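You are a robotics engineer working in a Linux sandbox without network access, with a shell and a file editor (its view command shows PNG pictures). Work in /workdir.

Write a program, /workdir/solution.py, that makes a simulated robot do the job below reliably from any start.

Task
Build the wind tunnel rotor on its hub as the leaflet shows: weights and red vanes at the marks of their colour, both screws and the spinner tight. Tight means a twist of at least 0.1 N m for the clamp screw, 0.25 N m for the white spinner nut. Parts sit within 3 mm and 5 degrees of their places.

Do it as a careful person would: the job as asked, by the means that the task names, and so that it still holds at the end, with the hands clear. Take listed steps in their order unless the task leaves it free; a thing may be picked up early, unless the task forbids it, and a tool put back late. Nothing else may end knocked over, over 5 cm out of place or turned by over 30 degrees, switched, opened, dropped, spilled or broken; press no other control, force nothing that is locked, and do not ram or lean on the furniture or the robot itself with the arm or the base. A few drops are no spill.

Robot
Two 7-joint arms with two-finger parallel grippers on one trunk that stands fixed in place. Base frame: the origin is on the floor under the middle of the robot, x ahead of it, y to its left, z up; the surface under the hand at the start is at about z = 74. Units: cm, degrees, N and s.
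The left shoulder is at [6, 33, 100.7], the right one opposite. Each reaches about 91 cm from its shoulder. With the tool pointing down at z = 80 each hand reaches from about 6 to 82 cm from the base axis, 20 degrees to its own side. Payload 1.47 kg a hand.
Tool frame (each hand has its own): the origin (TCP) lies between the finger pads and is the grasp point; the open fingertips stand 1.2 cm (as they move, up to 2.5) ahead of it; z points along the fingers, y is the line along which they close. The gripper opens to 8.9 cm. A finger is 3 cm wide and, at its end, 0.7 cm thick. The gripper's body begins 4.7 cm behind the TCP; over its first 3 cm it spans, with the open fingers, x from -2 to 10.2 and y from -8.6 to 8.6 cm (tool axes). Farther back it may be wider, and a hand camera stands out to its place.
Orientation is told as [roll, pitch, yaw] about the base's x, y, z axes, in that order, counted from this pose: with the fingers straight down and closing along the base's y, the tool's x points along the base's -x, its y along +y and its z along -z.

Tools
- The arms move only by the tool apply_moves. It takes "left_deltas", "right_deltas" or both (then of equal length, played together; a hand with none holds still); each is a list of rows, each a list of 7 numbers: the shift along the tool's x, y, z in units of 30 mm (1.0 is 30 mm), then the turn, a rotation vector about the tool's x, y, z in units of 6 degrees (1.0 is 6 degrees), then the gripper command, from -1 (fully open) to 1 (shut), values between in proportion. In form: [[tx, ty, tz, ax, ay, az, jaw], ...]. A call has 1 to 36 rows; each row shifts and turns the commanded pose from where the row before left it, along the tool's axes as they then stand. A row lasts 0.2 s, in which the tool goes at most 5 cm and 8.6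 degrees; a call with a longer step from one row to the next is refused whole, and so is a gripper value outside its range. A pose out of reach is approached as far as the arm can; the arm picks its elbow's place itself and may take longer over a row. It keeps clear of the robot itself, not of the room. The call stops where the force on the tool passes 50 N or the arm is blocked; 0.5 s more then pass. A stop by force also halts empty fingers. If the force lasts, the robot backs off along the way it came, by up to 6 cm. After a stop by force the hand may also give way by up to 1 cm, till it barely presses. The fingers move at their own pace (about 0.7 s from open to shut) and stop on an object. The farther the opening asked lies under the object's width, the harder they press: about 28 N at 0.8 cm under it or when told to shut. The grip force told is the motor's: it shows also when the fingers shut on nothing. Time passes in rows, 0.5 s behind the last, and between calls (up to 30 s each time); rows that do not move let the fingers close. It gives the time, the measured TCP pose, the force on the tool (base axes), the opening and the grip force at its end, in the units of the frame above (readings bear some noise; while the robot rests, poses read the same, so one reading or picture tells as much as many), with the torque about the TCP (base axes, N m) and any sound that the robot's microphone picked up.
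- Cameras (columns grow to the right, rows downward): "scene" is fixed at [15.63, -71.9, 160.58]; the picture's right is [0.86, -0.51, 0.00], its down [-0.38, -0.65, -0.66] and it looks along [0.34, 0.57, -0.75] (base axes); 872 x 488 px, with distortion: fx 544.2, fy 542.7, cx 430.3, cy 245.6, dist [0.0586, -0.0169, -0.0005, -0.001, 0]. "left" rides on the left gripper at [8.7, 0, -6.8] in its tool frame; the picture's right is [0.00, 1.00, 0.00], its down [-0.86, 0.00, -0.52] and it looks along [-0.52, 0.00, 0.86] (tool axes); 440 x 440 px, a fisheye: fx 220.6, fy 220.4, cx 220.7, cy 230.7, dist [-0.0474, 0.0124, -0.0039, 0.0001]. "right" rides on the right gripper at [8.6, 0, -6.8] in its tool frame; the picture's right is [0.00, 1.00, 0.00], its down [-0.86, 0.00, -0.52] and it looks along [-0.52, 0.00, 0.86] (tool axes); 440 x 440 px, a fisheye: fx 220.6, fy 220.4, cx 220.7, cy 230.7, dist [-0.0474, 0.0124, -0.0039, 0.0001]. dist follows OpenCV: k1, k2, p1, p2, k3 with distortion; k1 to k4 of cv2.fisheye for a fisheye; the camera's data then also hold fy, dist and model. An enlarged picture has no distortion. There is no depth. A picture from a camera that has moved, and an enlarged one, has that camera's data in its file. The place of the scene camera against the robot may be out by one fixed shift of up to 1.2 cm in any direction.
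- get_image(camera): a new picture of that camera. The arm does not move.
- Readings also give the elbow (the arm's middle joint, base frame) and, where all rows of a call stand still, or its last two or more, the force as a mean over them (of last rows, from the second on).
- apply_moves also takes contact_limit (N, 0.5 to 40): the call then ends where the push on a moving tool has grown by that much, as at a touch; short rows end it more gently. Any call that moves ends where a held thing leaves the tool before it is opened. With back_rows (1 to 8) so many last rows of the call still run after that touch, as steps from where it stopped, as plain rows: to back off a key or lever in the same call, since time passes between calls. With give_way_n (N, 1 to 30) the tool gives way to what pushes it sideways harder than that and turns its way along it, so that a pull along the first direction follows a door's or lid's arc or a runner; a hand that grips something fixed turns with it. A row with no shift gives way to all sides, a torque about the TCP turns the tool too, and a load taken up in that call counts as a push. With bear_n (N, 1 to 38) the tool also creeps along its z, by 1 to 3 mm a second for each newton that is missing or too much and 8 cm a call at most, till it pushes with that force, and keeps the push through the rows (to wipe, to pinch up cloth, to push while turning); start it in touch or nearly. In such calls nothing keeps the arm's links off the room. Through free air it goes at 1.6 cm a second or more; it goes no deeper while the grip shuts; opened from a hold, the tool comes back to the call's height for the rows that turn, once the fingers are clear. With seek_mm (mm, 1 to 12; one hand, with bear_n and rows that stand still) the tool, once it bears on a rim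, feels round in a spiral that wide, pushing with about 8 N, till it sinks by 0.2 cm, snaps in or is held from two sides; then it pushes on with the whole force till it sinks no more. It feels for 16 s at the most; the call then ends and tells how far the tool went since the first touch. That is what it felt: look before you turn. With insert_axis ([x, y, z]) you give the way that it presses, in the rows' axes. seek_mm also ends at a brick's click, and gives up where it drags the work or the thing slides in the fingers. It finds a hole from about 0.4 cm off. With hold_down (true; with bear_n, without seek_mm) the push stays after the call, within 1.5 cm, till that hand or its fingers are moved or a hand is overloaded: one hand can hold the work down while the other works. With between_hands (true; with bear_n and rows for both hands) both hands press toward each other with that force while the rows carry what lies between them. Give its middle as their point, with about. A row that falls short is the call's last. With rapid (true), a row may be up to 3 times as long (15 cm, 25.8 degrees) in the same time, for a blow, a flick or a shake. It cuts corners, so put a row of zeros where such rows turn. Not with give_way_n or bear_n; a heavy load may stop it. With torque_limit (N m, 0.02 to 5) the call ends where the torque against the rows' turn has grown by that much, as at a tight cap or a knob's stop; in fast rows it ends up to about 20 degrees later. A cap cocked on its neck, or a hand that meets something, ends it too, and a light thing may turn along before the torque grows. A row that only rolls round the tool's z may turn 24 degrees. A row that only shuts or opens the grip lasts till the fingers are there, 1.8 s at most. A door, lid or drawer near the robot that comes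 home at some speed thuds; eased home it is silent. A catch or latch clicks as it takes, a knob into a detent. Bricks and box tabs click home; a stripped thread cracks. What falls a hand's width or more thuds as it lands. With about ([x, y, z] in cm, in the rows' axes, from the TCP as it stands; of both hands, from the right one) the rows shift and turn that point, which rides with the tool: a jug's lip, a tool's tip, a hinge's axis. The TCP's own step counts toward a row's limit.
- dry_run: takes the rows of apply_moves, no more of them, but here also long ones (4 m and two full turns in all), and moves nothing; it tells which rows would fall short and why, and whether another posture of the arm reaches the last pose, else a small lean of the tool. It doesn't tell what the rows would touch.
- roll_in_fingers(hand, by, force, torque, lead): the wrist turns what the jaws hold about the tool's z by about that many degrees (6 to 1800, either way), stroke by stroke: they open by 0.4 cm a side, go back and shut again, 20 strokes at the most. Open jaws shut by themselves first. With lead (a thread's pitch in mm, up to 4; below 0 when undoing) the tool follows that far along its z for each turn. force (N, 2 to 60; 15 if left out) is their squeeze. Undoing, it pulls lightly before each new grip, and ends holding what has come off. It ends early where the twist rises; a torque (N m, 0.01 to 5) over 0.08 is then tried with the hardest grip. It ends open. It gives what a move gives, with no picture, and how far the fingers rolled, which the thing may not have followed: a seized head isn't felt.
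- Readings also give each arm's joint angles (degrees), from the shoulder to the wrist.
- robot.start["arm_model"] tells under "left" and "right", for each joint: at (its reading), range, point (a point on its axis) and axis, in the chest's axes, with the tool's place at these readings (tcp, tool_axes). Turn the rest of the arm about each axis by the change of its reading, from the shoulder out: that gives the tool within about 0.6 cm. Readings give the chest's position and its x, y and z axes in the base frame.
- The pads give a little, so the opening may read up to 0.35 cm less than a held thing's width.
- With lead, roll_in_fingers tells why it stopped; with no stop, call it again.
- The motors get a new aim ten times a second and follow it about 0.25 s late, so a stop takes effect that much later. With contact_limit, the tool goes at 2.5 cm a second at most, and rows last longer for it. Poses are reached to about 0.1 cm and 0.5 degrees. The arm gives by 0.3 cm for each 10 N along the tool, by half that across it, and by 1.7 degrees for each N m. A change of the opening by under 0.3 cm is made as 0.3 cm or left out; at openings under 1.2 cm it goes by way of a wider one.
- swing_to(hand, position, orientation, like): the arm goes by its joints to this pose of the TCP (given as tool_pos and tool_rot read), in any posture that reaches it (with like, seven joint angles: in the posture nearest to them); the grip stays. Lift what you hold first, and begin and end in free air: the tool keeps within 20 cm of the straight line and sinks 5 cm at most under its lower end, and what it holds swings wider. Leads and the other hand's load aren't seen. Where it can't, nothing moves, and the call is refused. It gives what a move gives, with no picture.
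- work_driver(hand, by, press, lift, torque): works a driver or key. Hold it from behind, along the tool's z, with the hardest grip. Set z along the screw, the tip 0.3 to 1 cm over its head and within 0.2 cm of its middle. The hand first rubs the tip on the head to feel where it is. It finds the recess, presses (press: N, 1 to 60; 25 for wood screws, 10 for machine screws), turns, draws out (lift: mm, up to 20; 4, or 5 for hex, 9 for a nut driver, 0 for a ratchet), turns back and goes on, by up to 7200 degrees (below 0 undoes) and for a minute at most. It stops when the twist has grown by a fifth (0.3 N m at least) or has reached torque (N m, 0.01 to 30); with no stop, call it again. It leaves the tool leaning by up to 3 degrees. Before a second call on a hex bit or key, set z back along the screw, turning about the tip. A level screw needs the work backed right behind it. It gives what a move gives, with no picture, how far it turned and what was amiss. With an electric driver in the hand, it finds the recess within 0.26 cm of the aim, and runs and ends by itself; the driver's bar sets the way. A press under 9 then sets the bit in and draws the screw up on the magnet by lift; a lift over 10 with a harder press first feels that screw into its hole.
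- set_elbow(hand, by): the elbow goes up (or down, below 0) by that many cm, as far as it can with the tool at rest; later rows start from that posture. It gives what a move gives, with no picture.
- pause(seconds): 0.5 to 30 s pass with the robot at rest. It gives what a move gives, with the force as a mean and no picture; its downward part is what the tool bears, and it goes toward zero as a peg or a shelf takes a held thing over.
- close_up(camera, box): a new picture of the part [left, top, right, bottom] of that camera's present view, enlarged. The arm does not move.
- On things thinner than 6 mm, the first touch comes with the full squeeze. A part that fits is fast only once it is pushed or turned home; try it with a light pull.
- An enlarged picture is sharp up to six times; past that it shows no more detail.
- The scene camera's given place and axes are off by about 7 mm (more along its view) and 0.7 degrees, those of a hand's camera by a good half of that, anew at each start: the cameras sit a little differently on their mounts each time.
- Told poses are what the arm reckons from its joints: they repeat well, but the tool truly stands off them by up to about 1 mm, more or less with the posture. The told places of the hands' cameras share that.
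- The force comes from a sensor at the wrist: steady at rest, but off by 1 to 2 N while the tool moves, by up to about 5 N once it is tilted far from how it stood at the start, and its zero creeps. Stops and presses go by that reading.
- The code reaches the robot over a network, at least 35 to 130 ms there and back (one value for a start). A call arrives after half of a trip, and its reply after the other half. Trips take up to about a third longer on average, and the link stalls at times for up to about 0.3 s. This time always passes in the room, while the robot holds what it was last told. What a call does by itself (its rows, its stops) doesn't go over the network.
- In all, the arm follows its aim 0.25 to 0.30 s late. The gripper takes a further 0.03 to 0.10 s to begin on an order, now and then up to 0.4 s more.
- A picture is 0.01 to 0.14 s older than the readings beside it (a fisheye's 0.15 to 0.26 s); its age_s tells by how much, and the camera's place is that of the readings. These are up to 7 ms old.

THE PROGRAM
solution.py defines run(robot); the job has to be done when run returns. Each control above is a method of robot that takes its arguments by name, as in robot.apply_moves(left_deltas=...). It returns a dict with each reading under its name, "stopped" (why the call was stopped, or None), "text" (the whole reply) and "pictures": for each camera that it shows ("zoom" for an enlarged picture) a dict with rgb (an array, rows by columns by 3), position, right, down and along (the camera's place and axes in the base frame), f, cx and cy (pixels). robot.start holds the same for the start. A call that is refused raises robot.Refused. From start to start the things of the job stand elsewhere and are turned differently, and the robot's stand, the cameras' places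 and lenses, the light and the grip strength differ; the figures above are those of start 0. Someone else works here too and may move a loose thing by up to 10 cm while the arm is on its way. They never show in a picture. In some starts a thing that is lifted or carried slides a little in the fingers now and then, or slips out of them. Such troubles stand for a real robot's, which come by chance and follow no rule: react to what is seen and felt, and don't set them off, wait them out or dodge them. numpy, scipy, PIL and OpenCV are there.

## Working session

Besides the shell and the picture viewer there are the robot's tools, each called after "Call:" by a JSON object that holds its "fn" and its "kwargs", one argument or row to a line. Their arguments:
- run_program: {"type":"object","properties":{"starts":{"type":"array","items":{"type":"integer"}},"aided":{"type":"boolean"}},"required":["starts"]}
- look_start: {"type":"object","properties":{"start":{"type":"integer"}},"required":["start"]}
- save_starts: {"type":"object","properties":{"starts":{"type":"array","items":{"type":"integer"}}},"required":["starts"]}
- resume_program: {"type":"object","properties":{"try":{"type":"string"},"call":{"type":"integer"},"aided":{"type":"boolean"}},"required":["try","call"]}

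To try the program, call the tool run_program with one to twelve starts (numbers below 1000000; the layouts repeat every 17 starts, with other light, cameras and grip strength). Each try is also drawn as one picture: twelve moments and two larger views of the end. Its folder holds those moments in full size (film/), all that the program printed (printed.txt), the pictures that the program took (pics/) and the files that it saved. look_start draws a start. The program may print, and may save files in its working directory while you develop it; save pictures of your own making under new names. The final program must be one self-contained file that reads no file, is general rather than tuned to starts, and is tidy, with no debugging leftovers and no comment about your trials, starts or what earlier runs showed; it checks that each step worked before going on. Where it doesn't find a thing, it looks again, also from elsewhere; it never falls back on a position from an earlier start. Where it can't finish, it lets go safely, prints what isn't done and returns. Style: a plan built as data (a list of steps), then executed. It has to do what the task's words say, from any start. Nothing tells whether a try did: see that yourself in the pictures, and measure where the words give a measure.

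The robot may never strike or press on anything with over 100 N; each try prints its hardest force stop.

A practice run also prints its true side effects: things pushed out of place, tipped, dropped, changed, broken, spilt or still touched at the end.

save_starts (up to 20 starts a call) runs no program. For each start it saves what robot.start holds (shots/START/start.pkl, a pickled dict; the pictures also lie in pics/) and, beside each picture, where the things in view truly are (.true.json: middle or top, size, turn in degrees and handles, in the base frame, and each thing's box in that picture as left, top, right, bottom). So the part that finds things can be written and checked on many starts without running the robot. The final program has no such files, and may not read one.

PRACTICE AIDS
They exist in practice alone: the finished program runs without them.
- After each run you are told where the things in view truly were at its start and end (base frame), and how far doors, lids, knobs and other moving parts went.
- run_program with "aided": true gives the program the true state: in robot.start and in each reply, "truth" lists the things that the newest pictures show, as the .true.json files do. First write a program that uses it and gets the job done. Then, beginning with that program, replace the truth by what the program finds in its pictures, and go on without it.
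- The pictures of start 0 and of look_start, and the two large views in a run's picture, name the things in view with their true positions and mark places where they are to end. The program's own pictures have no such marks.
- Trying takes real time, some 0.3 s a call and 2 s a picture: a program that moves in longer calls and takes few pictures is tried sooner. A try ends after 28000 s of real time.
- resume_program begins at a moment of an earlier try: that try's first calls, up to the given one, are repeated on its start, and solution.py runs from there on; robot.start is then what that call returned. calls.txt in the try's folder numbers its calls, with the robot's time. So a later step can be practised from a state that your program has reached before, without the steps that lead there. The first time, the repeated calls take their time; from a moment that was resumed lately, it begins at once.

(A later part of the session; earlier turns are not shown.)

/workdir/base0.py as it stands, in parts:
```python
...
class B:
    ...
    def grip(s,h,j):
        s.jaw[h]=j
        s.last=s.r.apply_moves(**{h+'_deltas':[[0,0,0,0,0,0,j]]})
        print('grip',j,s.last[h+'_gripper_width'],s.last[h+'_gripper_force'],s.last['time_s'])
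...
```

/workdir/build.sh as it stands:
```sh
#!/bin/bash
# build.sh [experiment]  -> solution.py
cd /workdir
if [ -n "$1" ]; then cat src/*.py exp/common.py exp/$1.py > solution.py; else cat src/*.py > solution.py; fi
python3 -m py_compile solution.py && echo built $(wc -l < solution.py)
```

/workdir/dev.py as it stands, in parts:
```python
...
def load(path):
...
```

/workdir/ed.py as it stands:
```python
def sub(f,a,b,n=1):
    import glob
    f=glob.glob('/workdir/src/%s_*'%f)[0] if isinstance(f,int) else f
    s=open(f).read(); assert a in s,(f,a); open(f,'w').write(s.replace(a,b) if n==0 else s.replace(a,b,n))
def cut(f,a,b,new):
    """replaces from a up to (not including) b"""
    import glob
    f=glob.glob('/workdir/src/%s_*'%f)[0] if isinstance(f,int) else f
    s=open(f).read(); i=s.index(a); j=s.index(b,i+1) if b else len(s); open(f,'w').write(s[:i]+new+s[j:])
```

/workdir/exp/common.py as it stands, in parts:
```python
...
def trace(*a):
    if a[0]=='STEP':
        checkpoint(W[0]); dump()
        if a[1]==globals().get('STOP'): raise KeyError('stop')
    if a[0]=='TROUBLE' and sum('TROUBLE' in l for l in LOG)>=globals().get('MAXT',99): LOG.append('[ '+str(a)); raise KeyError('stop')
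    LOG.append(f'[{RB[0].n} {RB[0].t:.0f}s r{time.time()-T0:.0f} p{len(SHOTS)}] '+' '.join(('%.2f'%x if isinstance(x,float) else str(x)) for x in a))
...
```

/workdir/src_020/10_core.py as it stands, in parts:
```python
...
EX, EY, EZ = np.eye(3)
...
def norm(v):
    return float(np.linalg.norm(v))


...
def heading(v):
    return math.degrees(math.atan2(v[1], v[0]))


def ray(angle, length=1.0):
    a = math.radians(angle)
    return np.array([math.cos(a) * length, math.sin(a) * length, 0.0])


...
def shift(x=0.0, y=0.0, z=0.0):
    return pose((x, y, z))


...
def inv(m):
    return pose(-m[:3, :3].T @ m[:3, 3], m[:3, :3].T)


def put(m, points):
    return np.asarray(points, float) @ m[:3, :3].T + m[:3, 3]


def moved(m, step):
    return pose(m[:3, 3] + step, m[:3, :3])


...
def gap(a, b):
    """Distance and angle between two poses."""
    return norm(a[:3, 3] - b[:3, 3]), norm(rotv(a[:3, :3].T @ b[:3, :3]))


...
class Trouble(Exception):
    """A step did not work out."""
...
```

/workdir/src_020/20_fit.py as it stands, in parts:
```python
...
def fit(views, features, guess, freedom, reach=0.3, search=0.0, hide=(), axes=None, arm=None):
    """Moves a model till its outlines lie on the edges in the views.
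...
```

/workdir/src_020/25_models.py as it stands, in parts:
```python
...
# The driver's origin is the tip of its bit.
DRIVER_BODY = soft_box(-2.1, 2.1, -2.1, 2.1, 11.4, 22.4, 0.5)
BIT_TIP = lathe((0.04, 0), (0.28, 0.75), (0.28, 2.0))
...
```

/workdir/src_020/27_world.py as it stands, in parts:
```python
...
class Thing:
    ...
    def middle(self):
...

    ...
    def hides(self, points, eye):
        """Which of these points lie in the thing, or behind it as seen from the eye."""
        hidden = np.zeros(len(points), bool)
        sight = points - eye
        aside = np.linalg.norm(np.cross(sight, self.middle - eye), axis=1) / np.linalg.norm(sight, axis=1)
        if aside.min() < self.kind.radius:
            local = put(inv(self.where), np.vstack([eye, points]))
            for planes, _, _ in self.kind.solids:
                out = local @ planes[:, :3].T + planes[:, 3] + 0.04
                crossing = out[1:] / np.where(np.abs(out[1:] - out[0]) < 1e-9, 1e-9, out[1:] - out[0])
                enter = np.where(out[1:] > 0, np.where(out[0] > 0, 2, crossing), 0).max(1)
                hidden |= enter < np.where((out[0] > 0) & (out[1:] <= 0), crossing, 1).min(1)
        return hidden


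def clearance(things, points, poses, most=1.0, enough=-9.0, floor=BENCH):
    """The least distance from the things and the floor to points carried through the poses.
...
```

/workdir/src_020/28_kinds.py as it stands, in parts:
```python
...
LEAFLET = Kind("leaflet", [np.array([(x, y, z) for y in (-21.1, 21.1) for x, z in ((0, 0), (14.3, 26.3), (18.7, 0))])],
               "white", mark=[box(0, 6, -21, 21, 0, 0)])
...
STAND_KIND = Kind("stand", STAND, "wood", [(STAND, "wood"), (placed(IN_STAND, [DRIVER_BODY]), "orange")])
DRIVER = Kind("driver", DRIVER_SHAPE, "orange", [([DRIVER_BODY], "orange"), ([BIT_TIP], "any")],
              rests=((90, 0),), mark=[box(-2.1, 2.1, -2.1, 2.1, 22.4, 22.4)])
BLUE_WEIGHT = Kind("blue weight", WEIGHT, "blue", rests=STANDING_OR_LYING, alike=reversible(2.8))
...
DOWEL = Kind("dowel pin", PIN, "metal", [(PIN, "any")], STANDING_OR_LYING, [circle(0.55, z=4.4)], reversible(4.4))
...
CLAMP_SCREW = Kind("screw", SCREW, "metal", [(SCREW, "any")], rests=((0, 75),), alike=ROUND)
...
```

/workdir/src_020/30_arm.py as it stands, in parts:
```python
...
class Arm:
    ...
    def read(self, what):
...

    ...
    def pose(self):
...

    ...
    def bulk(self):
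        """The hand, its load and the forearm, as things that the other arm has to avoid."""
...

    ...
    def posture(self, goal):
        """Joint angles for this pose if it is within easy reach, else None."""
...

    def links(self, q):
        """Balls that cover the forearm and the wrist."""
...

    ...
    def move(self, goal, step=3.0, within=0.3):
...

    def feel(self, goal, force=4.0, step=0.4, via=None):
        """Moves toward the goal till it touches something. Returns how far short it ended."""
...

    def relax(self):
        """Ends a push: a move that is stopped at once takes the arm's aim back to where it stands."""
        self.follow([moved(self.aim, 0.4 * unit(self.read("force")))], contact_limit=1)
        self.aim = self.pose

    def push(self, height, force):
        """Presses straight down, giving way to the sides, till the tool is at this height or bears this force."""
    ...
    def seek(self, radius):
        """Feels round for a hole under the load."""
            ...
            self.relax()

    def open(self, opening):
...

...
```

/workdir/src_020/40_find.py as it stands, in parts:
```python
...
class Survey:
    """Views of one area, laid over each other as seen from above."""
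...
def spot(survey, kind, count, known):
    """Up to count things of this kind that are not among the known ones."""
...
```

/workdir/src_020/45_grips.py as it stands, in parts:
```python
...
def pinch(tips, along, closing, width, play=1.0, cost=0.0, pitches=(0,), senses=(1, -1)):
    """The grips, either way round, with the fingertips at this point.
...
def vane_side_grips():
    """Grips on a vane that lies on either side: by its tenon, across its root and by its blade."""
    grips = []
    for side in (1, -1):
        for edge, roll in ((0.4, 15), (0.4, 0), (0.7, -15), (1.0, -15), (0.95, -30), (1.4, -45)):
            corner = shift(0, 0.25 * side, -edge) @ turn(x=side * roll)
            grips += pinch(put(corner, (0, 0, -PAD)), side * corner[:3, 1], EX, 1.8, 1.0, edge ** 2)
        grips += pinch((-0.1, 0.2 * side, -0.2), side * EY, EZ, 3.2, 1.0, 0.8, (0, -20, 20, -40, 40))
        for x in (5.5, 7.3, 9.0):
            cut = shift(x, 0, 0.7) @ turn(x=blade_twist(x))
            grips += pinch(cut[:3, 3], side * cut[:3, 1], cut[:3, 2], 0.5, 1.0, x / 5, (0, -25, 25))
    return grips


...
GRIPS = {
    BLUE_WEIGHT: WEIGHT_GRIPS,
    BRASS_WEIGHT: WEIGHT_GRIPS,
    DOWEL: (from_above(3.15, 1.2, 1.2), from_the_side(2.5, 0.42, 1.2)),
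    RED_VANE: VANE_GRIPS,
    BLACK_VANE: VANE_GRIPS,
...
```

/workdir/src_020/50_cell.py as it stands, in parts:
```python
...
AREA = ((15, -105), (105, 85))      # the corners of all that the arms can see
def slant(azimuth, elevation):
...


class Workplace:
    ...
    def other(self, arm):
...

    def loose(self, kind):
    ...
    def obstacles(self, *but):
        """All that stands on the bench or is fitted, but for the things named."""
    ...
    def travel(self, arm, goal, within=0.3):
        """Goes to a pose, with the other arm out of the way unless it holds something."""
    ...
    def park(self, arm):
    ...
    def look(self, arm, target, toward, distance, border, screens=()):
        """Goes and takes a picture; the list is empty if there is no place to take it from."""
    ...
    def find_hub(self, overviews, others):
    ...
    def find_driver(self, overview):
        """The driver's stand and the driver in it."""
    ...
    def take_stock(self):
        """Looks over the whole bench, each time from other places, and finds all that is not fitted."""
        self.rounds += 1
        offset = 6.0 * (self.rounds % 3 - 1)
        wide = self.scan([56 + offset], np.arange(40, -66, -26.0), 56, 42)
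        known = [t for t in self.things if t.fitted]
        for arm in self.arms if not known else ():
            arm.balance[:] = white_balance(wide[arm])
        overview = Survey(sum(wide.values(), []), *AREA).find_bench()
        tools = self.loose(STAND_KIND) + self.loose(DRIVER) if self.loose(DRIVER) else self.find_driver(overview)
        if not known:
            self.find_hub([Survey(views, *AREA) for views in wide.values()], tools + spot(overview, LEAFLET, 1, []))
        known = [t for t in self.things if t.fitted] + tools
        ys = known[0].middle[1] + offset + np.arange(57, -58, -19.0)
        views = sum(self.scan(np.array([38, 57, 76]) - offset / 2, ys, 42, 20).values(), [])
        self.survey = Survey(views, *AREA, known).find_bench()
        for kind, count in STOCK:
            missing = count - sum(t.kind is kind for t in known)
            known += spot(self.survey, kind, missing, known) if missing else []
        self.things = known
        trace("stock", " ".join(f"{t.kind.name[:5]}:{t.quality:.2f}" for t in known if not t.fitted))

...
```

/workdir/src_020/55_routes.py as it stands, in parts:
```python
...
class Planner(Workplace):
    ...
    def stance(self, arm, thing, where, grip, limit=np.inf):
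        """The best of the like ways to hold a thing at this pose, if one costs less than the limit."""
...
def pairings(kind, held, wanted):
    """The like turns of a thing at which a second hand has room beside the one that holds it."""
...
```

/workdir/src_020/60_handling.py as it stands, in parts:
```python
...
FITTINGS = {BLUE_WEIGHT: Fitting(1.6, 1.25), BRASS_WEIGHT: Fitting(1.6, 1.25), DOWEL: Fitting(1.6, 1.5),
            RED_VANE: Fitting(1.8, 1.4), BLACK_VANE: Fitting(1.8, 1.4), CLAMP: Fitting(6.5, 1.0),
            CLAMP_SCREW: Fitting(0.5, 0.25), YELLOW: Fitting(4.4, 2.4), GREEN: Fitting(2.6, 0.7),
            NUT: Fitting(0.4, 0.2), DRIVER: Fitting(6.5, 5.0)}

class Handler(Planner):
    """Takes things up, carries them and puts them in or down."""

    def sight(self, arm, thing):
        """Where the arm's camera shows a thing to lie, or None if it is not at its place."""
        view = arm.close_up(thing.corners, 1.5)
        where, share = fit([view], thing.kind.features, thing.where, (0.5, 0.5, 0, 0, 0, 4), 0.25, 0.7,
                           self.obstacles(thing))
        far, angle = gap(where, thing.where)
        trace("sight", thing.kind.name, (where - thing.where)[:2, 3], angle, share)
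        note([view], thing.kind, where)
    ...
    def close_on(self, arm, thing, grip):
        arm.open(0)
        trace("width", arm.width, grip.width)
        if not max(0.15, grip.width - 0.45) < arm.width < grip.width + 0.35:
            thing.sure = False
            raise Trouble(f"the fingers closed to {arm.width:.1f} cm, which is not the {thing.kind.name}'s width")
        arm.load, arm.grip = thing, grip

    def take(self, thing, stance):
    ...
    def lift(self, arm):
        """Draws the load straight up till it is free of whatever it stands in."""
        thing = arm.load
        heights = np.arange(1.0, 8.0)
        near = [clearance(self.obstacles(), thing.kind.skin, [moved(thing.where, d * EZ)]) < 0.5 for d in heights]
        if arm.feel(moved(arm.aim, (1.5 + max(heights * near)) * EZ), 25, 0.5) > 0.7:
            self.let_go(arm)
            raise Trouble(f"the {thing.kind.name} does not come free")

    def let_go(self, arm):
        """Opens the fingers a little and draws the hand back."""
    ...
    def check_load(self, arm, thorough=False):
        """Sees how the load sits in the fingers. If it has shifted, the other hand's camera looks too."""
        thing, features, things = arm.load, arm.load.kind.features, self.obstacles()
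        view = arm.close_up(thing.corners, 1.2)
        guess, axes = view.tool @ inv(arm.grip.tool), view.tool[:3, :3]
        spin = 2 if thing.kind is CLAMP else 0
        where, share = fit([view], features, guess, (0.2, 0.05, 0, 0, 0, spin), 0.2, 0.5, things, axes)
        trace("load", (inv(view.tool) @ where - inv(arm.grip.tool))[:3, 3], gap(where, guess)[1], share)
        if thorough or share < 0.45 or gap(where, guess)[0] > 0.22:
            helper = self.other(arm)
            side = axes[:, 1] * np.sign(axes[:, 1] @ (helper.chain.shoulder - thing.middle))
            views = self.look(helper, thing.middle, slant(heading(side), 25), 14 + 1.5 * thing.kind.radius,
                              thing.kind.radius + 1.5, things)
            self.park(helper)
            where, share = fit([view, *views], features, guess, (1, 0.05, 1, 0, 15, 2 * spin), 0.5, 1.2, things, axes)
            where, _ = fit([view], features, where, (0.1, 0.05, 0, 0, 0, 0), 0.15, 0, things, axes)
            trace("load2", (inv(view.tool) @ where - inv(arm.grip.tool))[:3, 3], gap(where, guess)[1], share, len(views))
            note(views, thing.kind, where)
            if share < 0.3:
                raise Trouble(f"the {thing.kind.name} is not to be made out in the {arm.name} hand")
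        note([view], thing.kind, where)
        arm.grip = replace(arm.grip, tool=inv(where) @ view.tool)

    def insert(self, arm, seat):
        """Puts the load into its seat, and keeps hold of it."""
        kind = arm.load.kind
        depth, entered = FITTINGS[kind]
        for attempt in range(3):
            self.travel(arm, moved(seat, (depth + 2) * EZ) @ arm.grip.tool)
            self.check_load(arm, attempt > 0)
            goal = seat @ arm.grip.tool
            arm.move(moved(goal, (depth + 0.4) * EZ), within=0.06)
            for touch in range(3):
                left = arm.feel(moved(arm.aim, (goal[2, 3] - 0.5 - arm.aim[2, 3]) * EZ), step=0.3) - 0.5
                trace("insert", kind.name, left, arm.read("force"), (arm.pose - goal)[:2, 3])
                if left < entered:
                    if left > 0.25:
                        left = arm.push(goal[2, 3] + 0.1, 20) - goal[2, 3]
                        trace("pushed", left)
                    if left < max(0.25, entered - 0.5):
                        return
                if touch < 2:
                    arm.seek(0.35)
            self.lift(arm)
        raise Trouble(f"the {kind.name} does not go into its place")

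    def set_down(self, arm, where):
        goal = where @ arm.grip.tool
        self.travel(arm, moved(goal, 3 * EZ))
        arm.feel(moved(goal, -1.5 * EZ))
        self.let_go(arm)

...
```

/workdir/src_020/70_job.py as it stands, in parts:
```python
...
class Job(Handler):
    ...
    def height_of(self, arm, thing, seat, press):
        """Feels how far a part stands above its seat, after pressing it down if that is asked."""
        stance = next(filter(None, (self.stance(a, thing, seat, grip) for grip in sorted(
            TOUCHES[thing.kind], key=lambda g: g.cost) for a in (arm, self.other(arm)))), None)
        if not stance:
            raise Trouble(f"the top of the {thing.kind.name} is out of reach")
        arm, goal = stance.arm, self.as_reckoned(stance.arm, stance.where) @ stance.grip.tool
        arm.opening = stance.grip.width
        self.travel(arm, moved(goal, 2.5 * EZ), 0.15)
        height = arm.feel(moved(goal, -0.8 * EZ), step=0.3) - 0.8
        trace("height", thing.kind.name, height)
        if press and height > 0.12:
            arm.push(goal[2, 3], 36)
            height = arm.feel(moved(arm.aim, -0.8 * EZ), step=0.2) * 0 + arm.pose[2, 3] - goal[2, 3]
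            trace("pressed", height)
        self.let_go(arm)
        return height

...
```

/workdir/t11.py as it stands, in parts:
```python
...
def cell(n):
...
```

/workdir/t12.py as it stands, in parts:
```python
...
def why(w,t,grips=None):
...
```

```bash
cd /workdir && cat exp/full.py exp/common.py an.py lg.sh ed.py
```

```text
RESUME=None; STOP=None; MAXT=4
def run(robot):
    w=begin(robot,Job,RESUME); W.append(w)
    try:
        if w.hub is None: w.unfold(); w.take_stock()
        plan=make_plan(w.hub,w.blue_holes); execute(robot,w,plan)
        for arm in w.arms: w.park(arm)
        print('left',[s.name for s in plan if not s.check(w,s.kind,s.seat)][:2])
    except Exception as e:
        print('stop' if isinstance(e,KeyError) and e.args==('stop',) else traceback.format_exc()[-900:])
    finally:
        dump(); pickle.dump(SHOTS,open('shots.pkl','wb')); print('real',int(time.time()-T0),'cpu',int(time.process_time()))


# ==== development harness ====
import pickle, time, copyreg, os, sys, traceback
np.set_printoptions(precision=2,suppress=True,linewidth=170)
SHOTS=[]; LOG=[]; T0=time.time(); RB=[None]
KINDS={k.name:k for k in list(globals().values()) if isinstance(k,Kind)}
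class Rec:
    def __init__(s,r): s.r=r; s.n=0; s.start=r.start; s.Refused=r.Refused; s.t=0; RB[0]=s; s.last=r.start
    def __getattr__(s,name):
        def f(**k):
            try: out=getattr(s.r,name)(**k)
            except s.Refused as e:
                LOG.append(f'   refused {name} {e}'); raise
            s.n+=1; s.t=out.get('time_s',s.t); s.last=out
            o={a:b for a,b in k.items() if 'deltas' not in a}
            if name!='close_up':
                h=k.get('hand') or ('left' if 'left_deltas' in k else 'right')
                LOG.append(f"   #{s.n} {name[:5]} {h[0]} {len(k.get(h+'_deltas',[]))} {o if name!='swing_to' else ''} p{out[h+'_tool_pos']} r{out[h+'_tool_rot']} F{out[h+'_force']} T{out[h+'_wrist_torque']} w{out[h+'_gripper_width']} g{out[h+'_gripper_force']} q{np.round(out[h+'_joint angles']).astype(int).tolist()} {out['stopped'] or ''} "+' | '.join(l for l in out['text'].split('\n') if not l.startswith(('left_','right_','time_s','chest'))))
            return out
        return f
W=[]
def trace(*a):
    if a[0]=='STEP':
        checkpoint(W[0]); dump()
        if a[1]==globals().get('STOP'): raise KeyError('stop')
    if a[0]=='TROUBLE' and sum('TROUBLE' in l for l in LOG)>=globals().get('MAXT',99): LOG.append('[ '+str(a)); raise KeyError('stop')
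    LOG.append(f'[{RB[0].n} {RB[0].t:.0f}s r{time.time()-T0:.0f} p{len(SHOTS)}] '+' '.join(('%.2f'%x if isinstance(x,float) else str(x)) for x in a))
_close_up=Arm.close_up
def _cu(arm,points,border=0.0):
    v=_close_up(arm,points,border)
    tag='/'.join(f.name for f in traceback.extract_stack()[-4:-1])
    SHOTS.append(dict(tag=tag,png=cv2.imencode('.jpg',v.rgb,[cv2.IMWRITE_JPEG_QUALITY,97,cv2.IMWRITE_JPEG_SAMPLING_FACTOR,cv2.IMWRITE_JPEG_SAMPLING_FACTOR_444])[1],told=v.told,f=v.f,centre=v.centre,model=None,dist=None,tool=arm.pose,hand=arm.name,mount=arm.mount,width=arm.width,q=arm.read('joint angles'),fix=arm.fix,balance=arm.balance,call=RB[0].n,truth=RB[0].last.get('truth'),fits=[]))
    v.shot=SHOTS[-1]
    return v
Arm.close_up=_cu
def note(views,kind,where):
    for v in views: v.shot['fits'].append((kind.name,where))
def state(w):
    return dict(things=[(t.kind.name,t.where,t.fitted,t.quality,t.sure,t.tight) for t in w.things],arms=[dict(aim=a.aim,opening=a.opening,mount=a.mount,fix=a.fix,balance=a.balance,hub=a.hub,grip=a.grip and (a.grip.tool,a.grip.width,a.grip.play,a.grip.cost),load=w.things.index(a.load) if a.load else None) for a in w.arms],
        rounds=w.rounds,hub=w.hub,blue=getattr(w,'blue_holes',None),survey=w.survey and (w.survey.low,cv2.imencode('.png',w.survey.bare)[1],cv2.imencode('.png',w.survey.bench)[1]))
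def restore(w,s):
    w.things=[]
    for k,p,f,q,u,t in s['things']: w.things.append(Thing(KINDS[k],p,q,u)); w.things[-1].fitted=f; w.things[-1].tight=t
    for a,d in zip(w.arms,s['arms']):
        a.__dict__.update(d); a.grip=a.grip and Grip(*a.grip); a.load=None if d['load'] is None else w.things[d['load']]
    w.rounds=s['rounds']; w.hub=s['hub']; w.blue_holes=s['blue']
    if s['survey']:
        w.survey=Survey.__new__(Survey); w.survey.low=s['survey'][0]; w.survey.bare,w.survey.bench=(cv2.imdecode(x,0) for x in s['survey'][1:])
STATES={}
def checkpoint(w):
    STATES[RB[0].n]=dict(pickle.loads(pickle.dumps(state(w))),t=RB[0].t)
def dump():
    pickle.dump(dict(STATES,start=RB[0].start),open('states.pkl','wb')); open('log.txt','w').write('\n'.join(LOG)+'\n')
def begin(robot,cls,resume=None):
    """a fresh workplace, or the one of a checkpoint if this is a resumed try"""
    r=Rec(robot)
    if robot.start.get('time_s',0)==0: return cls(r)
    S=pickle.load(open(f'/workdir/runs/{resume}/states.pkl','rb')); now=robot.start; r.start=S.pop('start')
    n=min(S,key=lambda k:abs(S[k]['t']-now['time_s'])); w=cls(r); restore(w,S[n]); r.n=n
    for a in w.arms: a.reading=now
    return w
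# anomalies of runs
import sys,re,glob
exec(open('/workdir/dev.py').read())
for d in sorted(glob.glob(f'/workdir/runs/{sys.argv[1]}*'),key=lambda d:int(d.split('start')[1])):
    run=d.split('/')[-1]; out=[]; step=''; ins=0; seeks=0; lows=[]
    try: S=states(run); w=workplace(run,min(k for k in S if k!='start'))
    except Exception as e: w=None
    worst=(99,); low=(999,)
    for l in open(d+'/log.txt'):
        m=re.match(r'\[(\d+) \d+s r\d+ (p\d+)\] (.*)',l)
        if m:
            n,p,s=m.groups(); s=re.sub(' +',' ',s.replace('np.float64','')); a=s.split(); tag=f'{n}/{p} '
            if a[0]=='STEP': step=s[5:]; ins=0
            if a[0]=='insert': ins+=1; seeks+=ins==2
            if a[0] in('TROUBLE','load2','no') or a[0]=='insert' and ins>2 or a[0] in('sight','handover','aim','examined','calibrated') and re.match(r'0\.[0-4]',a[-1]) or a[0] in('pressed','driven') and abs(float(a[-1])+.07)>.12 or a[0]=='height' and 'pin' not in s and abs(float(a[-1])+.07)>.12 or a[0]=='examined' and s.count('[')<2: out.append(tag+s[:130])
        m=re.match(r'   #(\d+) \w+ (\w) .* q\[(.*?)\] (.*)',l)
        if m:
            r=m.group(4)
            if re.search('passed its limit|blocked|fell short|out of reach|heard: (?!click)',r): out.append('#'+m.group(1)+' '+('seek ' if 'seek_mm' in l else '')+(re.search(r'heard[^|]*',r).group(0) if 'heard' in r else r[:110]))
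            if w:
                arm=w.arms[m.group(2)=='r']; q=np.array(eval(m.group(3)),float); P=arm.chain.forward(q)[1]
                L=np.vstack([arm.links(q),np.c_[np.linspace(P[1],P[3],5),np.full(5,6.)]])
                worst=min(worst,min([(round(t.distance(L,30),1),t.kind.name,m.group(1)) for t in w.things if t.kind in(DRIVER,LEAFLET)],default=(99,))); low=min(low,(round(P[3][2]),m.group(1)))
        if 'refused' in l: out.append(l.strip()[:150])
    print('==',run,'last:',step,'| seeks',seeks,'links',worst,'elbow',low); print('\n'.join('  '+o for o in out)) if out else None
#!/bin/bash
# lg.sh RUN from to [all]
python3 - "$@" <<'PY'
import sys,re
run,a,b=sys.argv[1],int(sys.argv[2]),int(sys.argv[3]); al=len(sys.argv)>4
for l in open(f'/workdir/runs/{run}/log.txt'):
    m=re.match(r'\[(\d+) \d+s r\d+ (p\d+)\]|   #(\d+)',l)
    n=int(m.group(1) or m.group(3)) if m else n
    if not a<=n<=b: continue
    if l[0]=='[':
        s=(f'{n} {m.group(2)}'+l[m.end():] if m else l).replace('np.float64','')
        if not al and re.search(r' (reach -?0\.[01]|width)',s): continue
        print(re.sub(' +',' ',s.strip())[:200])
    elif al: l=re.sub(r'stopped in row (\d+) \(\w+ hand\): the force on the tool changed.*?as the tool got.*?(\||$)',r'touch@\1 ',l); print(re.sub(' +',' ',re.sub(r'q\[.*?\]|T\[.*?\]|apply |[{}\',]','',l.rstrip()) if sys.argv[4]=='a' else l.rstrip())[:260])
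PY
def sub(f,a,b,n=1):
    import glob
    f=glob.glob('/workdir/src/%s_*'%f)[0] if isinstance(f,int) else f
    s=open(f).read(); assert a in s,(f,a); open(f,'w').write(s.replace(a,b) if n==0 else s.replace(a,b,n))
def cut(f,a,b,new):
    """replaces from a up to (not including) b"""
    import glob
    f=glob.glob('/workdir/src/%s_*'%f)[0] if isinstance(f,int) else f
    s=open(f).read(); i=s.index(a); j=s.index(b,i+1) if b else len(s); open(f,'w').write(s[:i]+new+s[j:])
```

```bash
cd /workdir && cat > e1.py <<'EOF'
from ed import *
sub(25,"11.4, 22.4, 0.5)","11.4, 22.1, 0.5)")
sub(28,"22.4, 22.4)","22.1, 22.1)")
cut(50,"        tools = self.loose(STAND_KIND) + self.loose(DRIVER) if","        ys = known[0]",'''        tools = self.loose(STAND_KIND) + self.loose(DRIVER) if known and self.loose(DRIVER) else []
        if not known:
            tall = self.find_driver(overview) + spot(overview, LEAFLET, 1, [])
            self.find_hub([Survey(views, *AREA) for views in wide.values()], tall)
        known = [t for t in self.things if t.fitted] + (tools or self.find_driver(overview))
''')
sub(27,"""                hidden |= enter < np.where((out[0] > 0) & (out[1:] <= 0), crossing, 1).min(1)
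""","""                leave = np.where((out[0] > 0) & (out[1:] <= 0), crossing, 1).min(1)
                hidden |= (enter < leave) & (out[0] > 0).any()
""")
sub(30,'''    def relax(self):''','''    def sink(self, height):
        """Goes straight down till it touches something. Returns how far above this height that was."""
        self.feel(moved(self.aim, (height - 0.7 - self.aim[2, 3]) * EZ), step=0.3)
        return self.pose[2, 3] - height

    def relax(self):''')
sub(60,'''        arm.load, arm.grip = thing, grip
''','''        off = (inv(thing.where @ grip.tool) @ before)[:3, 3]
        arm.load, arm.grip = thing, replace(grip, tool=grip.tool @ shift(off[0], 0, off[2]))
''')
sub(60,'''        arm.open(0)
        trace("width"''','''        before = arm.pose
        arm.open(0)
        trace("width"''')
cut(60,"        where, share = fit([view], features, guess, (0.2, 0.05, 0, 0, 0, spin)","            self.park(helper)",'''        where, share = fit([view], features, guess, (0.08, 0.05, 0.1, 0, 0, spin), 0.2, 0.5, things, axes)
        trace("load", (inv(view.tool) @ where - inv(arm.grip.tool))[:3, 3], gap(where, guess)[1], share)
        if thorough or share < 0.45 or gap(where, guess)[0] > 0.18:
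            helper, things = self.other(arm), things + arm.bulk[:1]
            side = axes[:, 1] * np.sign(axes[:, 1] @ (helper.chain.shoulder - thing.middle)) - 0.6 * axes[:, 0]
            target = np.r_[thing.middle[:2], min(thing.middle[2], put(view.tool, (0, 0, 3))[2])]
            views = self.look(helper, target, slant(heading(side), 25), 14 + 1.5 * thing.kind.radius,
                              thing.kind.radius + 2, things)
''')
cut(60,"    def insert(self","    def set_down",'''    def lower(self, arm, goal):
        """Lowers the load from where it hovers. Tells whether it went in."""
        entered = FITTINGS[arm.load.kind].entered
        left = arm.sink(goal[2, 3])
        trace("insert", arm.load.kind.name, left, arm.read("force"), (arm.pose - goal)[:2, 3])
        if 0.25 < left < entered:
            left = arm.push(goal[2, 3] + 0.1, 20) - goal[2, 3]
            trace("pushed", left)
        return left < max(0.25, entered - 0.5)

    def grope(self, arm, goal):
        """Brings the load to one place after the other where its hole may be."""
        yield
        if arm.load.kind in (DOWEL, CLAMP_SCREW):
            above = (FITTINGS[arm.load.kind].depth + 0.4) * EZ
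            for offset in PECKS:
                arm.move(moved(goal, above + offset), 0.5, 0.08)
                yield
        else:
            for _ in range(2):
                arm.seek(0.35)
                yield

    def insert(self, arm, seat):
        """Puts the load into its seat, and keeps hold of it."""
        kind, depth = arm.load.kind, FITTINGS[arm.load.kind].depth
        for attempt in range(3):
            self.travel(arm, moved(seat, (depth + 2) * EZ) @ arm.grip.tool)
            self.check_load(arm, attempt > 0)
            goal = seat @ arm.grip.tool
            arm.move(moved(goal, (depth + 0.4) * EZ), within=0.06)
            if any(self.lower(arm, goal) for _ in self.grope(arm, goal)):
                return
            self.lift(arm)
        raise Trouble(f"the {kind.name} does not go into its place")

''')
sub(60,'''

class Handler''','''PECKS = [ray(first + 60 * k, radius) for first, radius in ((0, 0.16), (30, 0.3)) for k in range(6)]


class Handler''')
cut(70,"        height = arm.feel(moved(goal, -0.8 * EZ), step=0.3) - 0.8","        self.let_go(arm)\n        return height",'''        height = arm.sink(goal[2, 3])
        trace("height", thing.kind.name, height)
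        if press and height > 0.12:
            arm.push(goal[2, 3], 42)
            height = arm.sink(goal[2, 3])
            trace("pressed", height)
''')
sub(45,"pinch((-0.1, 0.2 * side, -0.2), side * EY, EZ, 3.2, 1.0, 0.8, (0, -20, 20, -40, 40))","pinch((-0.1, 0.1 * side, -0.2), side * EY, EZ, 3.2, 1.0, 0.8, (0, -20, 20, -30, 30, -40, 40))")
EOF
python3 e1.py && sed -n 1,14p src/60_handling.py && ./build.sh full && cat t11.py && python3 t11.py 13 | tail -30
```

```text
# ---------------------------------------------------------------- handling

# depth: from how far above its seat a part may meet something. entered: within what height of
# its seat it is surely in its last guide.
Fitting = namedtuple("Fitting", "depth entered")
FITTINGS = {BLUE_WEIGHT: Fitting(1.6, 1.25), BRASS_WEIGHT: Fitting(1.6, 1.25), DOWEL: Fitting(1.6, 1.5),
            RED_VANE: Fitting(1.8, 1.4), BLACK_VANE: Fitting(1.8, 1.4), CLAMP: Fitting(6.5, 1.0),
            CLAMP_SCREW: Fitting(0.5, 0.25), YELLOW: Fitting(4.4, 2.4), GREEN: Fitting(2.6, 0.7),
            NUT: Fitting(0.4, 0.2), DRIVER: Fitting(6.5, 5.0)}
PECKS = [ray(first + 60 * k, radius) for first, radius in ((0, 0.16), (30, 0.3)) for k in range(6)]


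built 2145
exec(open('dev.py').read())
def seats():
    S={BLUE_WEIGHT:[pose(p-1.6*EZ) for p in HUB_RINGS[:2]],BRASS_WEIGHT:[pose(p-1.6*EZ) for p in HUB_RINGS[2:]],DOWEL:[pose(ray(a,3.6)-1.6*EZ) for a in (-22.5,157.5)],
    RED_VANE:[turn(z=a)@shift(x=6.8) for a in (0,180)],BLACK_VANE:[turn(z=a)@shift(x=6.8) for a in (45,90,135,225,270,315)],CLAMP:[turn(z=67.5)@shift(z=1.4)],
    CLAMP_SCREW:[pose(ray(a,3.6)+1.22*EZ) for a in (67.5,247.5)],DRIVER:[pose(ray(67.5,3.6)+2.75*EZ)],YELLOW:[shift(z=3.5)],GREEN:[shift(z=5.3)],NUT:[shift(z=6.6)]}
    return S
def cell(n):
    w=Planner(Fake(n)); w.things=world_of(n); w.things[0].fitted=True
    for a in w.arms: w.hub=a.hub=w.things[0].where
    import os
    D={1:(85,-52,25),8:(48,-73,80),12:(47,-76,88),6:(60,-53,15),13:(70,-47,45)}
    for t in w.things:
        if n in D and t.kind in (DRIVER,STAND_KIND): t.where=pose((*D[n][:2],74))@turn(z=D[n][2])@(IN_STAND if t.kind is DRIVER else np.eye(4))
    f=f'data/b{n}.pkl'
    if not os.path.exists(f):
        S=Survey(survey_of(n),*AREA).find_bench(); pickle.dump((S.low,S.bare,S.bench),open(f,'wb'))
    w.survey=Survey.__new__(Survey); w.survey.low,w.survey.bare,w.survey.bench=pickle.load(open(f,'rb'))
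    return w
def desc(r):
    s=r[0][0]; t=tilt_of(s.where@s.grip.tool,-EZ)
    return s.arm.name[0].upper()+'>'*(len(r)-1)+('%.0f'%(s.cost+r[-1][1].cost))+('t%.0f'%t if t>3 else '')+('w%.1f'%s.grip.width+str(r[0][1].where[:3,3].round().astype(int).tolist()).replace(' ','') if len(r)>1 else '')
if __name__=='__main__':
  for n in map(int,sys.argv[1:]):
    w=cell(n); out=[]; T=time.time()
    for k,ss in seats().items():
        out.append(k.name[:3]+k.name.split()[-1][0]+':')
        for seat in ss:
            ts=sorted(w.loose(k),key=lambda t:norm(t.middle-w.things[0].middle))
            if not ts: out.append('none'); continue
            t=ts[0]; t0=time.time(); r=w.route(t,w.hub@seat)
            if r: out.append(desc(r))
            else:
                r=w.detour(t,w.hub@seat); out.append('DET'+str(t.middle[:2].round())+desc(r)+str(r[0][1].where[:2,3].round()) if r else 'FAIL'+str(t.middle.round()))
            if time.time()-t0>6: out[-1]+='(%ds)'%(time.time()-t0)
            if k is not DRIVER: t.where=w.things[0].where@seat; t.fitted=True
    print(n,'%ds'%(time.time()-T),' '.join(out),flush=True)
13 8s bluw: L2 R2 braw: L3 L3 dowp: R2 none redv: R>4t41w0.5[39,2,82] R5 blav: R>5t3w1.8[45,2,84] R4 R4 R4 R4 FAIL[ 90. -30.  75.] clad: L3 scrs: R3 R3 drid: R0 yelr: L2 grer: L3 spis: R3
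```

```bash
cd /workdir && cat t12.py && cat dev.py | head -80
```

```text
exec(open('t11.py').read().split("if __name")[0])
def why(w,t,grips=None):
    print('==',t.kind.name,t.middle,'z-axis',t.where[:3,2],'x',t.where[:3,0])
    for i,g in enumerate(grips or sum(GRIPS[t.kind],[])):
        best=None
        for l in t.kind.alike:
            T=t.where@l@g.tool
            if tilt_of(T,-EZ)>(95 if t.kind is DRIVER else 70): continue
            pts=hand(round(g.width+g.play,1)).skin; P=[T@shift(z=-d) for d in (.15,1.5,3,5,7.5)]
            c=min([(clearance([o],pts,P,floor=0),o.kind.name) for o in w.obstacles(t)]+[(clearance([],pts,P),'bench')])
            r=(c,tilt_of(T,-EZ),[[None if q is None else int(q[6]) for q in (a.chain.solve(p) for p in (T,T@shift(z=-7.5),moved(T,8*EZ)))] for a in w.arms])
            if best is None or r[0]>best[0]: best=r
        if best and best[0][0]>-.4: print(i,'w%.1f c%.1f'%(g.width,g.cost),'%.2f %s'%best[0],'tilt %.0f'%best[1],best[2])
if __name__=='__main__':
  for n,p in ((0,(45,-27)),(1,(77,-13)),(13,(90,-30)),(15,(77,-25)),(16,(31,8))):
    w=cell(n); why(w,min(w.things,key=lambda t:norm(t.middle[:2]-p)))
  w=cell(1); why(w,w.loose(DRIVER)[0])
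  G=sum(GRIPS[DRIVER],[])
  for a in G: print(' '.join(str(len(pairings(DRIVER,a,b))) for b in G), '%.0f'%tilt_of(a.tool,-EZ), a.tool[:3,0].round(1))
import glob,pickle,sys
for _f in sorted(glob.glob('/workdir/src/*.py')): exec(compile(open(_f).read(),_f,'exec'))
np.set_printoptions(precision=3,suppress=True,linewidth=150)
def load(path):
    out=[]
    for s in pickle.load(open(path,'rb')):
        t=s['told']
        v=View(dict(rgb=cv2.imdecode(s['png'],1),right=t[:3,0],down=t[:3,1],along=t[:3,2],position=t[:3,3],f=s['f'][0],fy=s['f'][1],cx=s['centre'][0],cy=s['centre'][1],model=s['model'],dist=s['dist']))
        v.tag=s['tag']; v.tool=s['tool']; v.hand=s['hand']; v.mount=s['mount']; v.width=s['width']; v.q=s['q']; v.extra=s
        if s.get('fix') is not None: v.correct(s['fix'])
        if 'balance' in s: v.balance=s['balance']; v.fingers=placed(v.tool,finger_pieces(v.width)+[PALM])
        out.append(v)
    return out
def sheet(ims,nc,out,sc=1,labels=None):
    ims=[cv2.resize(np.ascontiguousarray(i),None,fx=sc,fy=sc,interpolation=cv2.INTER_AREA if sc<1 else cv2.INTER_CUBIC) for i in ims]
    ims=[cv2.cvtColor(i,cv2.COLOR_GRAY2RGB) if i.ndim==2 else i for i in ims]
    for k,i in enumerate(ims): cv2.putText(i,str(k if labels is None else labels[k]),(3,13),0,0.45,(255,0,255),1)
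    H=max(i.shape[0] for i in ims); W=max(i.shape[1] for i in ims)
    ims=[cv2.copyMakeBorder(i,0,H-i.shape[0],0,W-i.shape[1],0) for i in ims]
    while len(ims)%nc: ims.append(np.zeros_like(ims[0]))
    cv2.imwrite(out,np.vstack([np.hstack(ims[i:i+nc]) for i in range(0,len(ims),nc)])[:,:,::-1])
class Fake:
    def __init__(s,n): s.start=pickle.load(open(f'/workdir/shots/{n}/start.pkl','rb'))
def survey_of(n,tag='survey'):
    al=load(f'/workdir/data/s{n}.pkl')
    for h in ('left','right'):
        b=white_balance([v for v in al if v.hand==h and v.tag.startswith('survey')])
        for v in al:
            if v.hand==h: v.balance=b; v.fingers=placed(v.tool,finger_pieces(v.width)+[PALM])
    return [v for v in al if v.tag.startswith(tag)]
import json,time
def truth_of(n):
    T={}
    for f in glob.glob(f'/workdir/shots/{n%17}/pics/*.true.json'):
        for t in json.load(open(f))['things']: T[tuple(t['centre'])]=t
    return list(T.values())
KINDS={k.name:k for k in globals().values() if isinstance(k,Kind)}
def draw(v,things,sc=2,col=(0,255,0),feat=True):
    im=cv2.resize(v.rgb,None,fx=sc,fy=sc,interpolation=cv2.INTER_CUBIC)
    for k,w in things:
        for shape,_ in (k.features if feat else [(k.shape,0)]):
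            p,_=outline(v,shape,w,3.0)
            for q in v.project(put(w,p)):
                if v.shows(q): cv2.circle(im,tuple(np.int32(((q+.5)*sc-.5)*4)),2,col,-1,cv2.LINE_AA,2)
    return im
def world_of(n): return [Thing(KINDS[a],b) for a,b in pickle.load(open(f'/workdir/data/w{n}.pkl','rb'))]

def trace(*a): print(*a)
def note(*a): pass
def states(run): return pickle.load(open(f'/workdir/runs/{run}/states.pkl','rb'))
def workplace(run,n=None,cls=None):
    S=states(run); r=Fake(0); r.start=S.pop('start'); s=S[n or max(S)]; w=(cls or globals().get('Job',Workplace))(r)
    src=open('/workdir/exp/common.py').read(); exec(src[src.index('def restore'):src.index('STATES={}')],globals()); restore(w,s); return w
def show(run,idx,nc=4,out='v/a.png',sc=1):
    vs=load(f'/workdir/runs/{run}/shots.pkl'); idx=[i for i in idx if i<len(vs)]
    sheet([draw(vs[i],[(KINDS[k],p) for k,p in vs[i].extra['fits']],1) for i in idx],nc,out,sc,['%d %s'%(i,vs[i].tag[-30:]) for i in idx])
```

```bash
cd /workdir && cat > t13.py <<'EOF'
exec(open('t12.py').read().split("\nif __name")[0])
w=cell(13); t=min(w.things,key=lambda t:norm(t.middle[:2]-(90,-30))); why(w,t)
for i,g in enumerate(sum(GRIPS[t.kind],[])):
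    s=w.stance(w.arms[1],t,t.where,g)
    T=t.where@g.tool; q=w.arms[1].posture(T)
    if q is not None: print(i,g.width,g.cost,s and s.cost,clearance(w.obstacles(),w.arms[1].links(q),[np.eye(4)],9),[len(pairings(t.kind,g,f)) for f in GRIPS[t.kind][0]])
EOF
python3 t13.py
```

```text
== black vane [ 89.741 -30.06   75.186] z-axis [-0.275  0.928  0.25 ] x [0.961 0.271 0.054]
8 w1.8 c0.2 -0.09 bench tilt 15 [[None, None, None], [None, None, None]]
9 w1.8 c0.2 -0.09 bench tilt 15 [[None, None, None], [None, None, None]]
10 w1.8 c0.5 0.61 bench tilt 3 [[None, None, None], [None, None, None]]
11 w1.8 c0.5 0.61 bench tilt 3 [[None, None, None], [None, None, None]]
12 w1.8 c1.0 0.54 bench tilt 3 [[None, None, None], [None, None, None]]
13 w1.8 c1.0 0.54 bench tilt 3 [[None, None, None], [None, None, None]]
14 w1.8 c0.9 0.54 bench tilt 16 [[None, None, None], [None, None, None]]
15 w1.8 c0.9 0.54 bench tilt 16 [[None, None, None], [None, None, None]]
16 w1.8 c2.0 0.41 bench tilt 31 [[None, None, None], [None, None, None]]
17 w1.8 c2.0 0.41 bench tilt 31 [[None, None, None], [None, None, None]]
18 w3.2 c0.8 0.26 bench tilt 15 [[None, None, None], [None, None, None]]
19 w3.2 c2.8 0.28 bench tilt 27 [[None, None, None], [152, 148, 155]]
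20 w3.2 c2.8 0.38 bench tilt 22 [[None, None, None], [None, None, None]]
22 w3.2 c3.8 0.35 bench tilt 30 [[None, None, None], [None, None, None]]
24 w3.2 c4.8 0.31 bench tilt 39 [[None, None, None], [None, None, None]]
25 w3.2 c0.8 0.26 bench tilt 15 [[None, None, None], [None, None, None]]
26 w3.2 c2.8 0.38 bench tilt 22 [[None, None, None], [None, None, None]]
27 w3.2 c2.8 0.28 bench tilt 27 [[None, None, None], [-27, -31, -24]]
28 w3.2 c3.8 0.35 bench tilt 30 [[None, None, None], [None, None, None]]
30 w3.2 c4.8 0.31 bench tilt 39 [[None, None, None], [None, None, None]]
32 w0.5 c1.1 0.49 bench tilt 41 [[None, None, None], [None, None, None]]
33 w0.5 c3.6 0.52 bench tilt 49 [[None, None, None], [None, None, None]]
34 w0.5 c3.6 0.60 bench tilt 45 [[None, None, None], [None, None, None]]
35 w0.5 c1.1 0.49 bench tilt 41 [[None, None, None], [None, None, None]]
36 w0.5 c3.6 0.60 bench tilt 45 [[None, None, None], [None, None, None]]
37 w0.5 c3.6 0.52 bench tilt 49 [[None, None, None], [None, None, None]]
38 w0.5 c1.5 0.69 bench tilt 36 [[None, None, None], [None, None, None]]
39 w0.5 c4.0 0.72 bench tilt 45 [[None, None, None], [None, None, None]]
40 w0.5 c4.0 0.80 bench tilt 41 [[None, None, None], [None, None, None]]
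41 w0.5 c1.5 0.69 bench tilt 36 [[None, None, None], [None, None, None]]
42 w0.5 c4.0 0.80 bench tilt 41 [[None, None, None], [None, None, None]]
43 w0.5 c4.0 0.72 bench tilt 45 [[None, None, None], [None, None, None]]
44 w0.5 c1.8 0.89 bench tilt 32 [[None, None, None], [None, None, None]]
45 w0.5 c4.3 0.92 bench tilt 42 [[None, None, None], [None, None, None]]
46 w0.5 c4.3 1.00 bench tilt 37 [[None, None, None], [None, None, None]]
47 w0.5 c1.8 0.89 bench tilt 32 [[None, None, None], [None, None, None]]
48 w0.5 c4.3 1.00 bench tilt 37 [[None, None, None], [None, None, None]]
49 w0.5 c4.3 0.92 bench tilt 42 [[None, None, None], [None, None, None]]
2 1.8 2.0 None -1.6703505166085648 [0, 0, 0, 0, 0, 0]
4 1.8 2.7 None -1.6612465709330166 [0, 0, 0, 0, 0, 0]
19 3.2 2.8 None 0.0631917433463034 [0, 0, 0, 0, 0, 0]
21 3.2 3.8 None 1.6450658558720814 [0, 0, 0, 0, 0, 0]
23 3.2 4.8 None 3.821772405722367 [0, 0, 0, 0, 0, 0]
27 3.2 2.8 None 0.07213109147058994 [0, 0, 0, 0, 0, 0]
29 3.2 3.8 None 1.6538687356013835 [0, 0, 0, 0, 0, 0]
31 3.2 4.8 None 3.83067064029197 [0, 0, 0, 0, 0, 0]
```

```bash
cd /workdir && sed -i 's/best\[0\]\[0\]>-.4/best[0][0]>-9/' t12.py && cat >> t13.py <<'EOF'
print([(t.kind.name,t.middle.round(1)) for t in w.things if norm(t.middle[:2]-(85,-30))<25])
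EOF
python3 t13.py | grep -E "^(21|23|29|31) w|^\[" ; ls shots/13/pics
```

```text
21 w3.2 c3.8 -0.63 black vane tilt 36 [[None, None, None], [138, 134, 143]]
23 w3.2 c4.8 -1.98 driver tilt 45 [[None, None, None], [121, 112, 127]]
29 w3.2 c3.8 -0.45 driver tilt 36 [[None, None, None], [-41, -45, -36]]
31 w3.2 c4.8 -1.99 driver tilt 45 [[None, None, None], [-58, -67, -52]]
[('stand', array([ 70. , -47. ,  77.5])), ('driver', array([ 70. , -47. ,  85.6])), ('rack', array([ 61.1, -34.3,  75.3])), ('red vane', array([ 75. , -17.9,  75.2])), ('black vane', array([ 71.6, -33.5,  76.6])), ('black vane', array([ 63.4, -35. ,  76.6])), ('black vane', array([ 89.7, -30.1,  75.2]))]
000_left.json
000_left.png
000_left.true.json
000_right.json
000_right.png
000_right.true.json
000_scene.json
000_scene.png
000_scene.true.json
```

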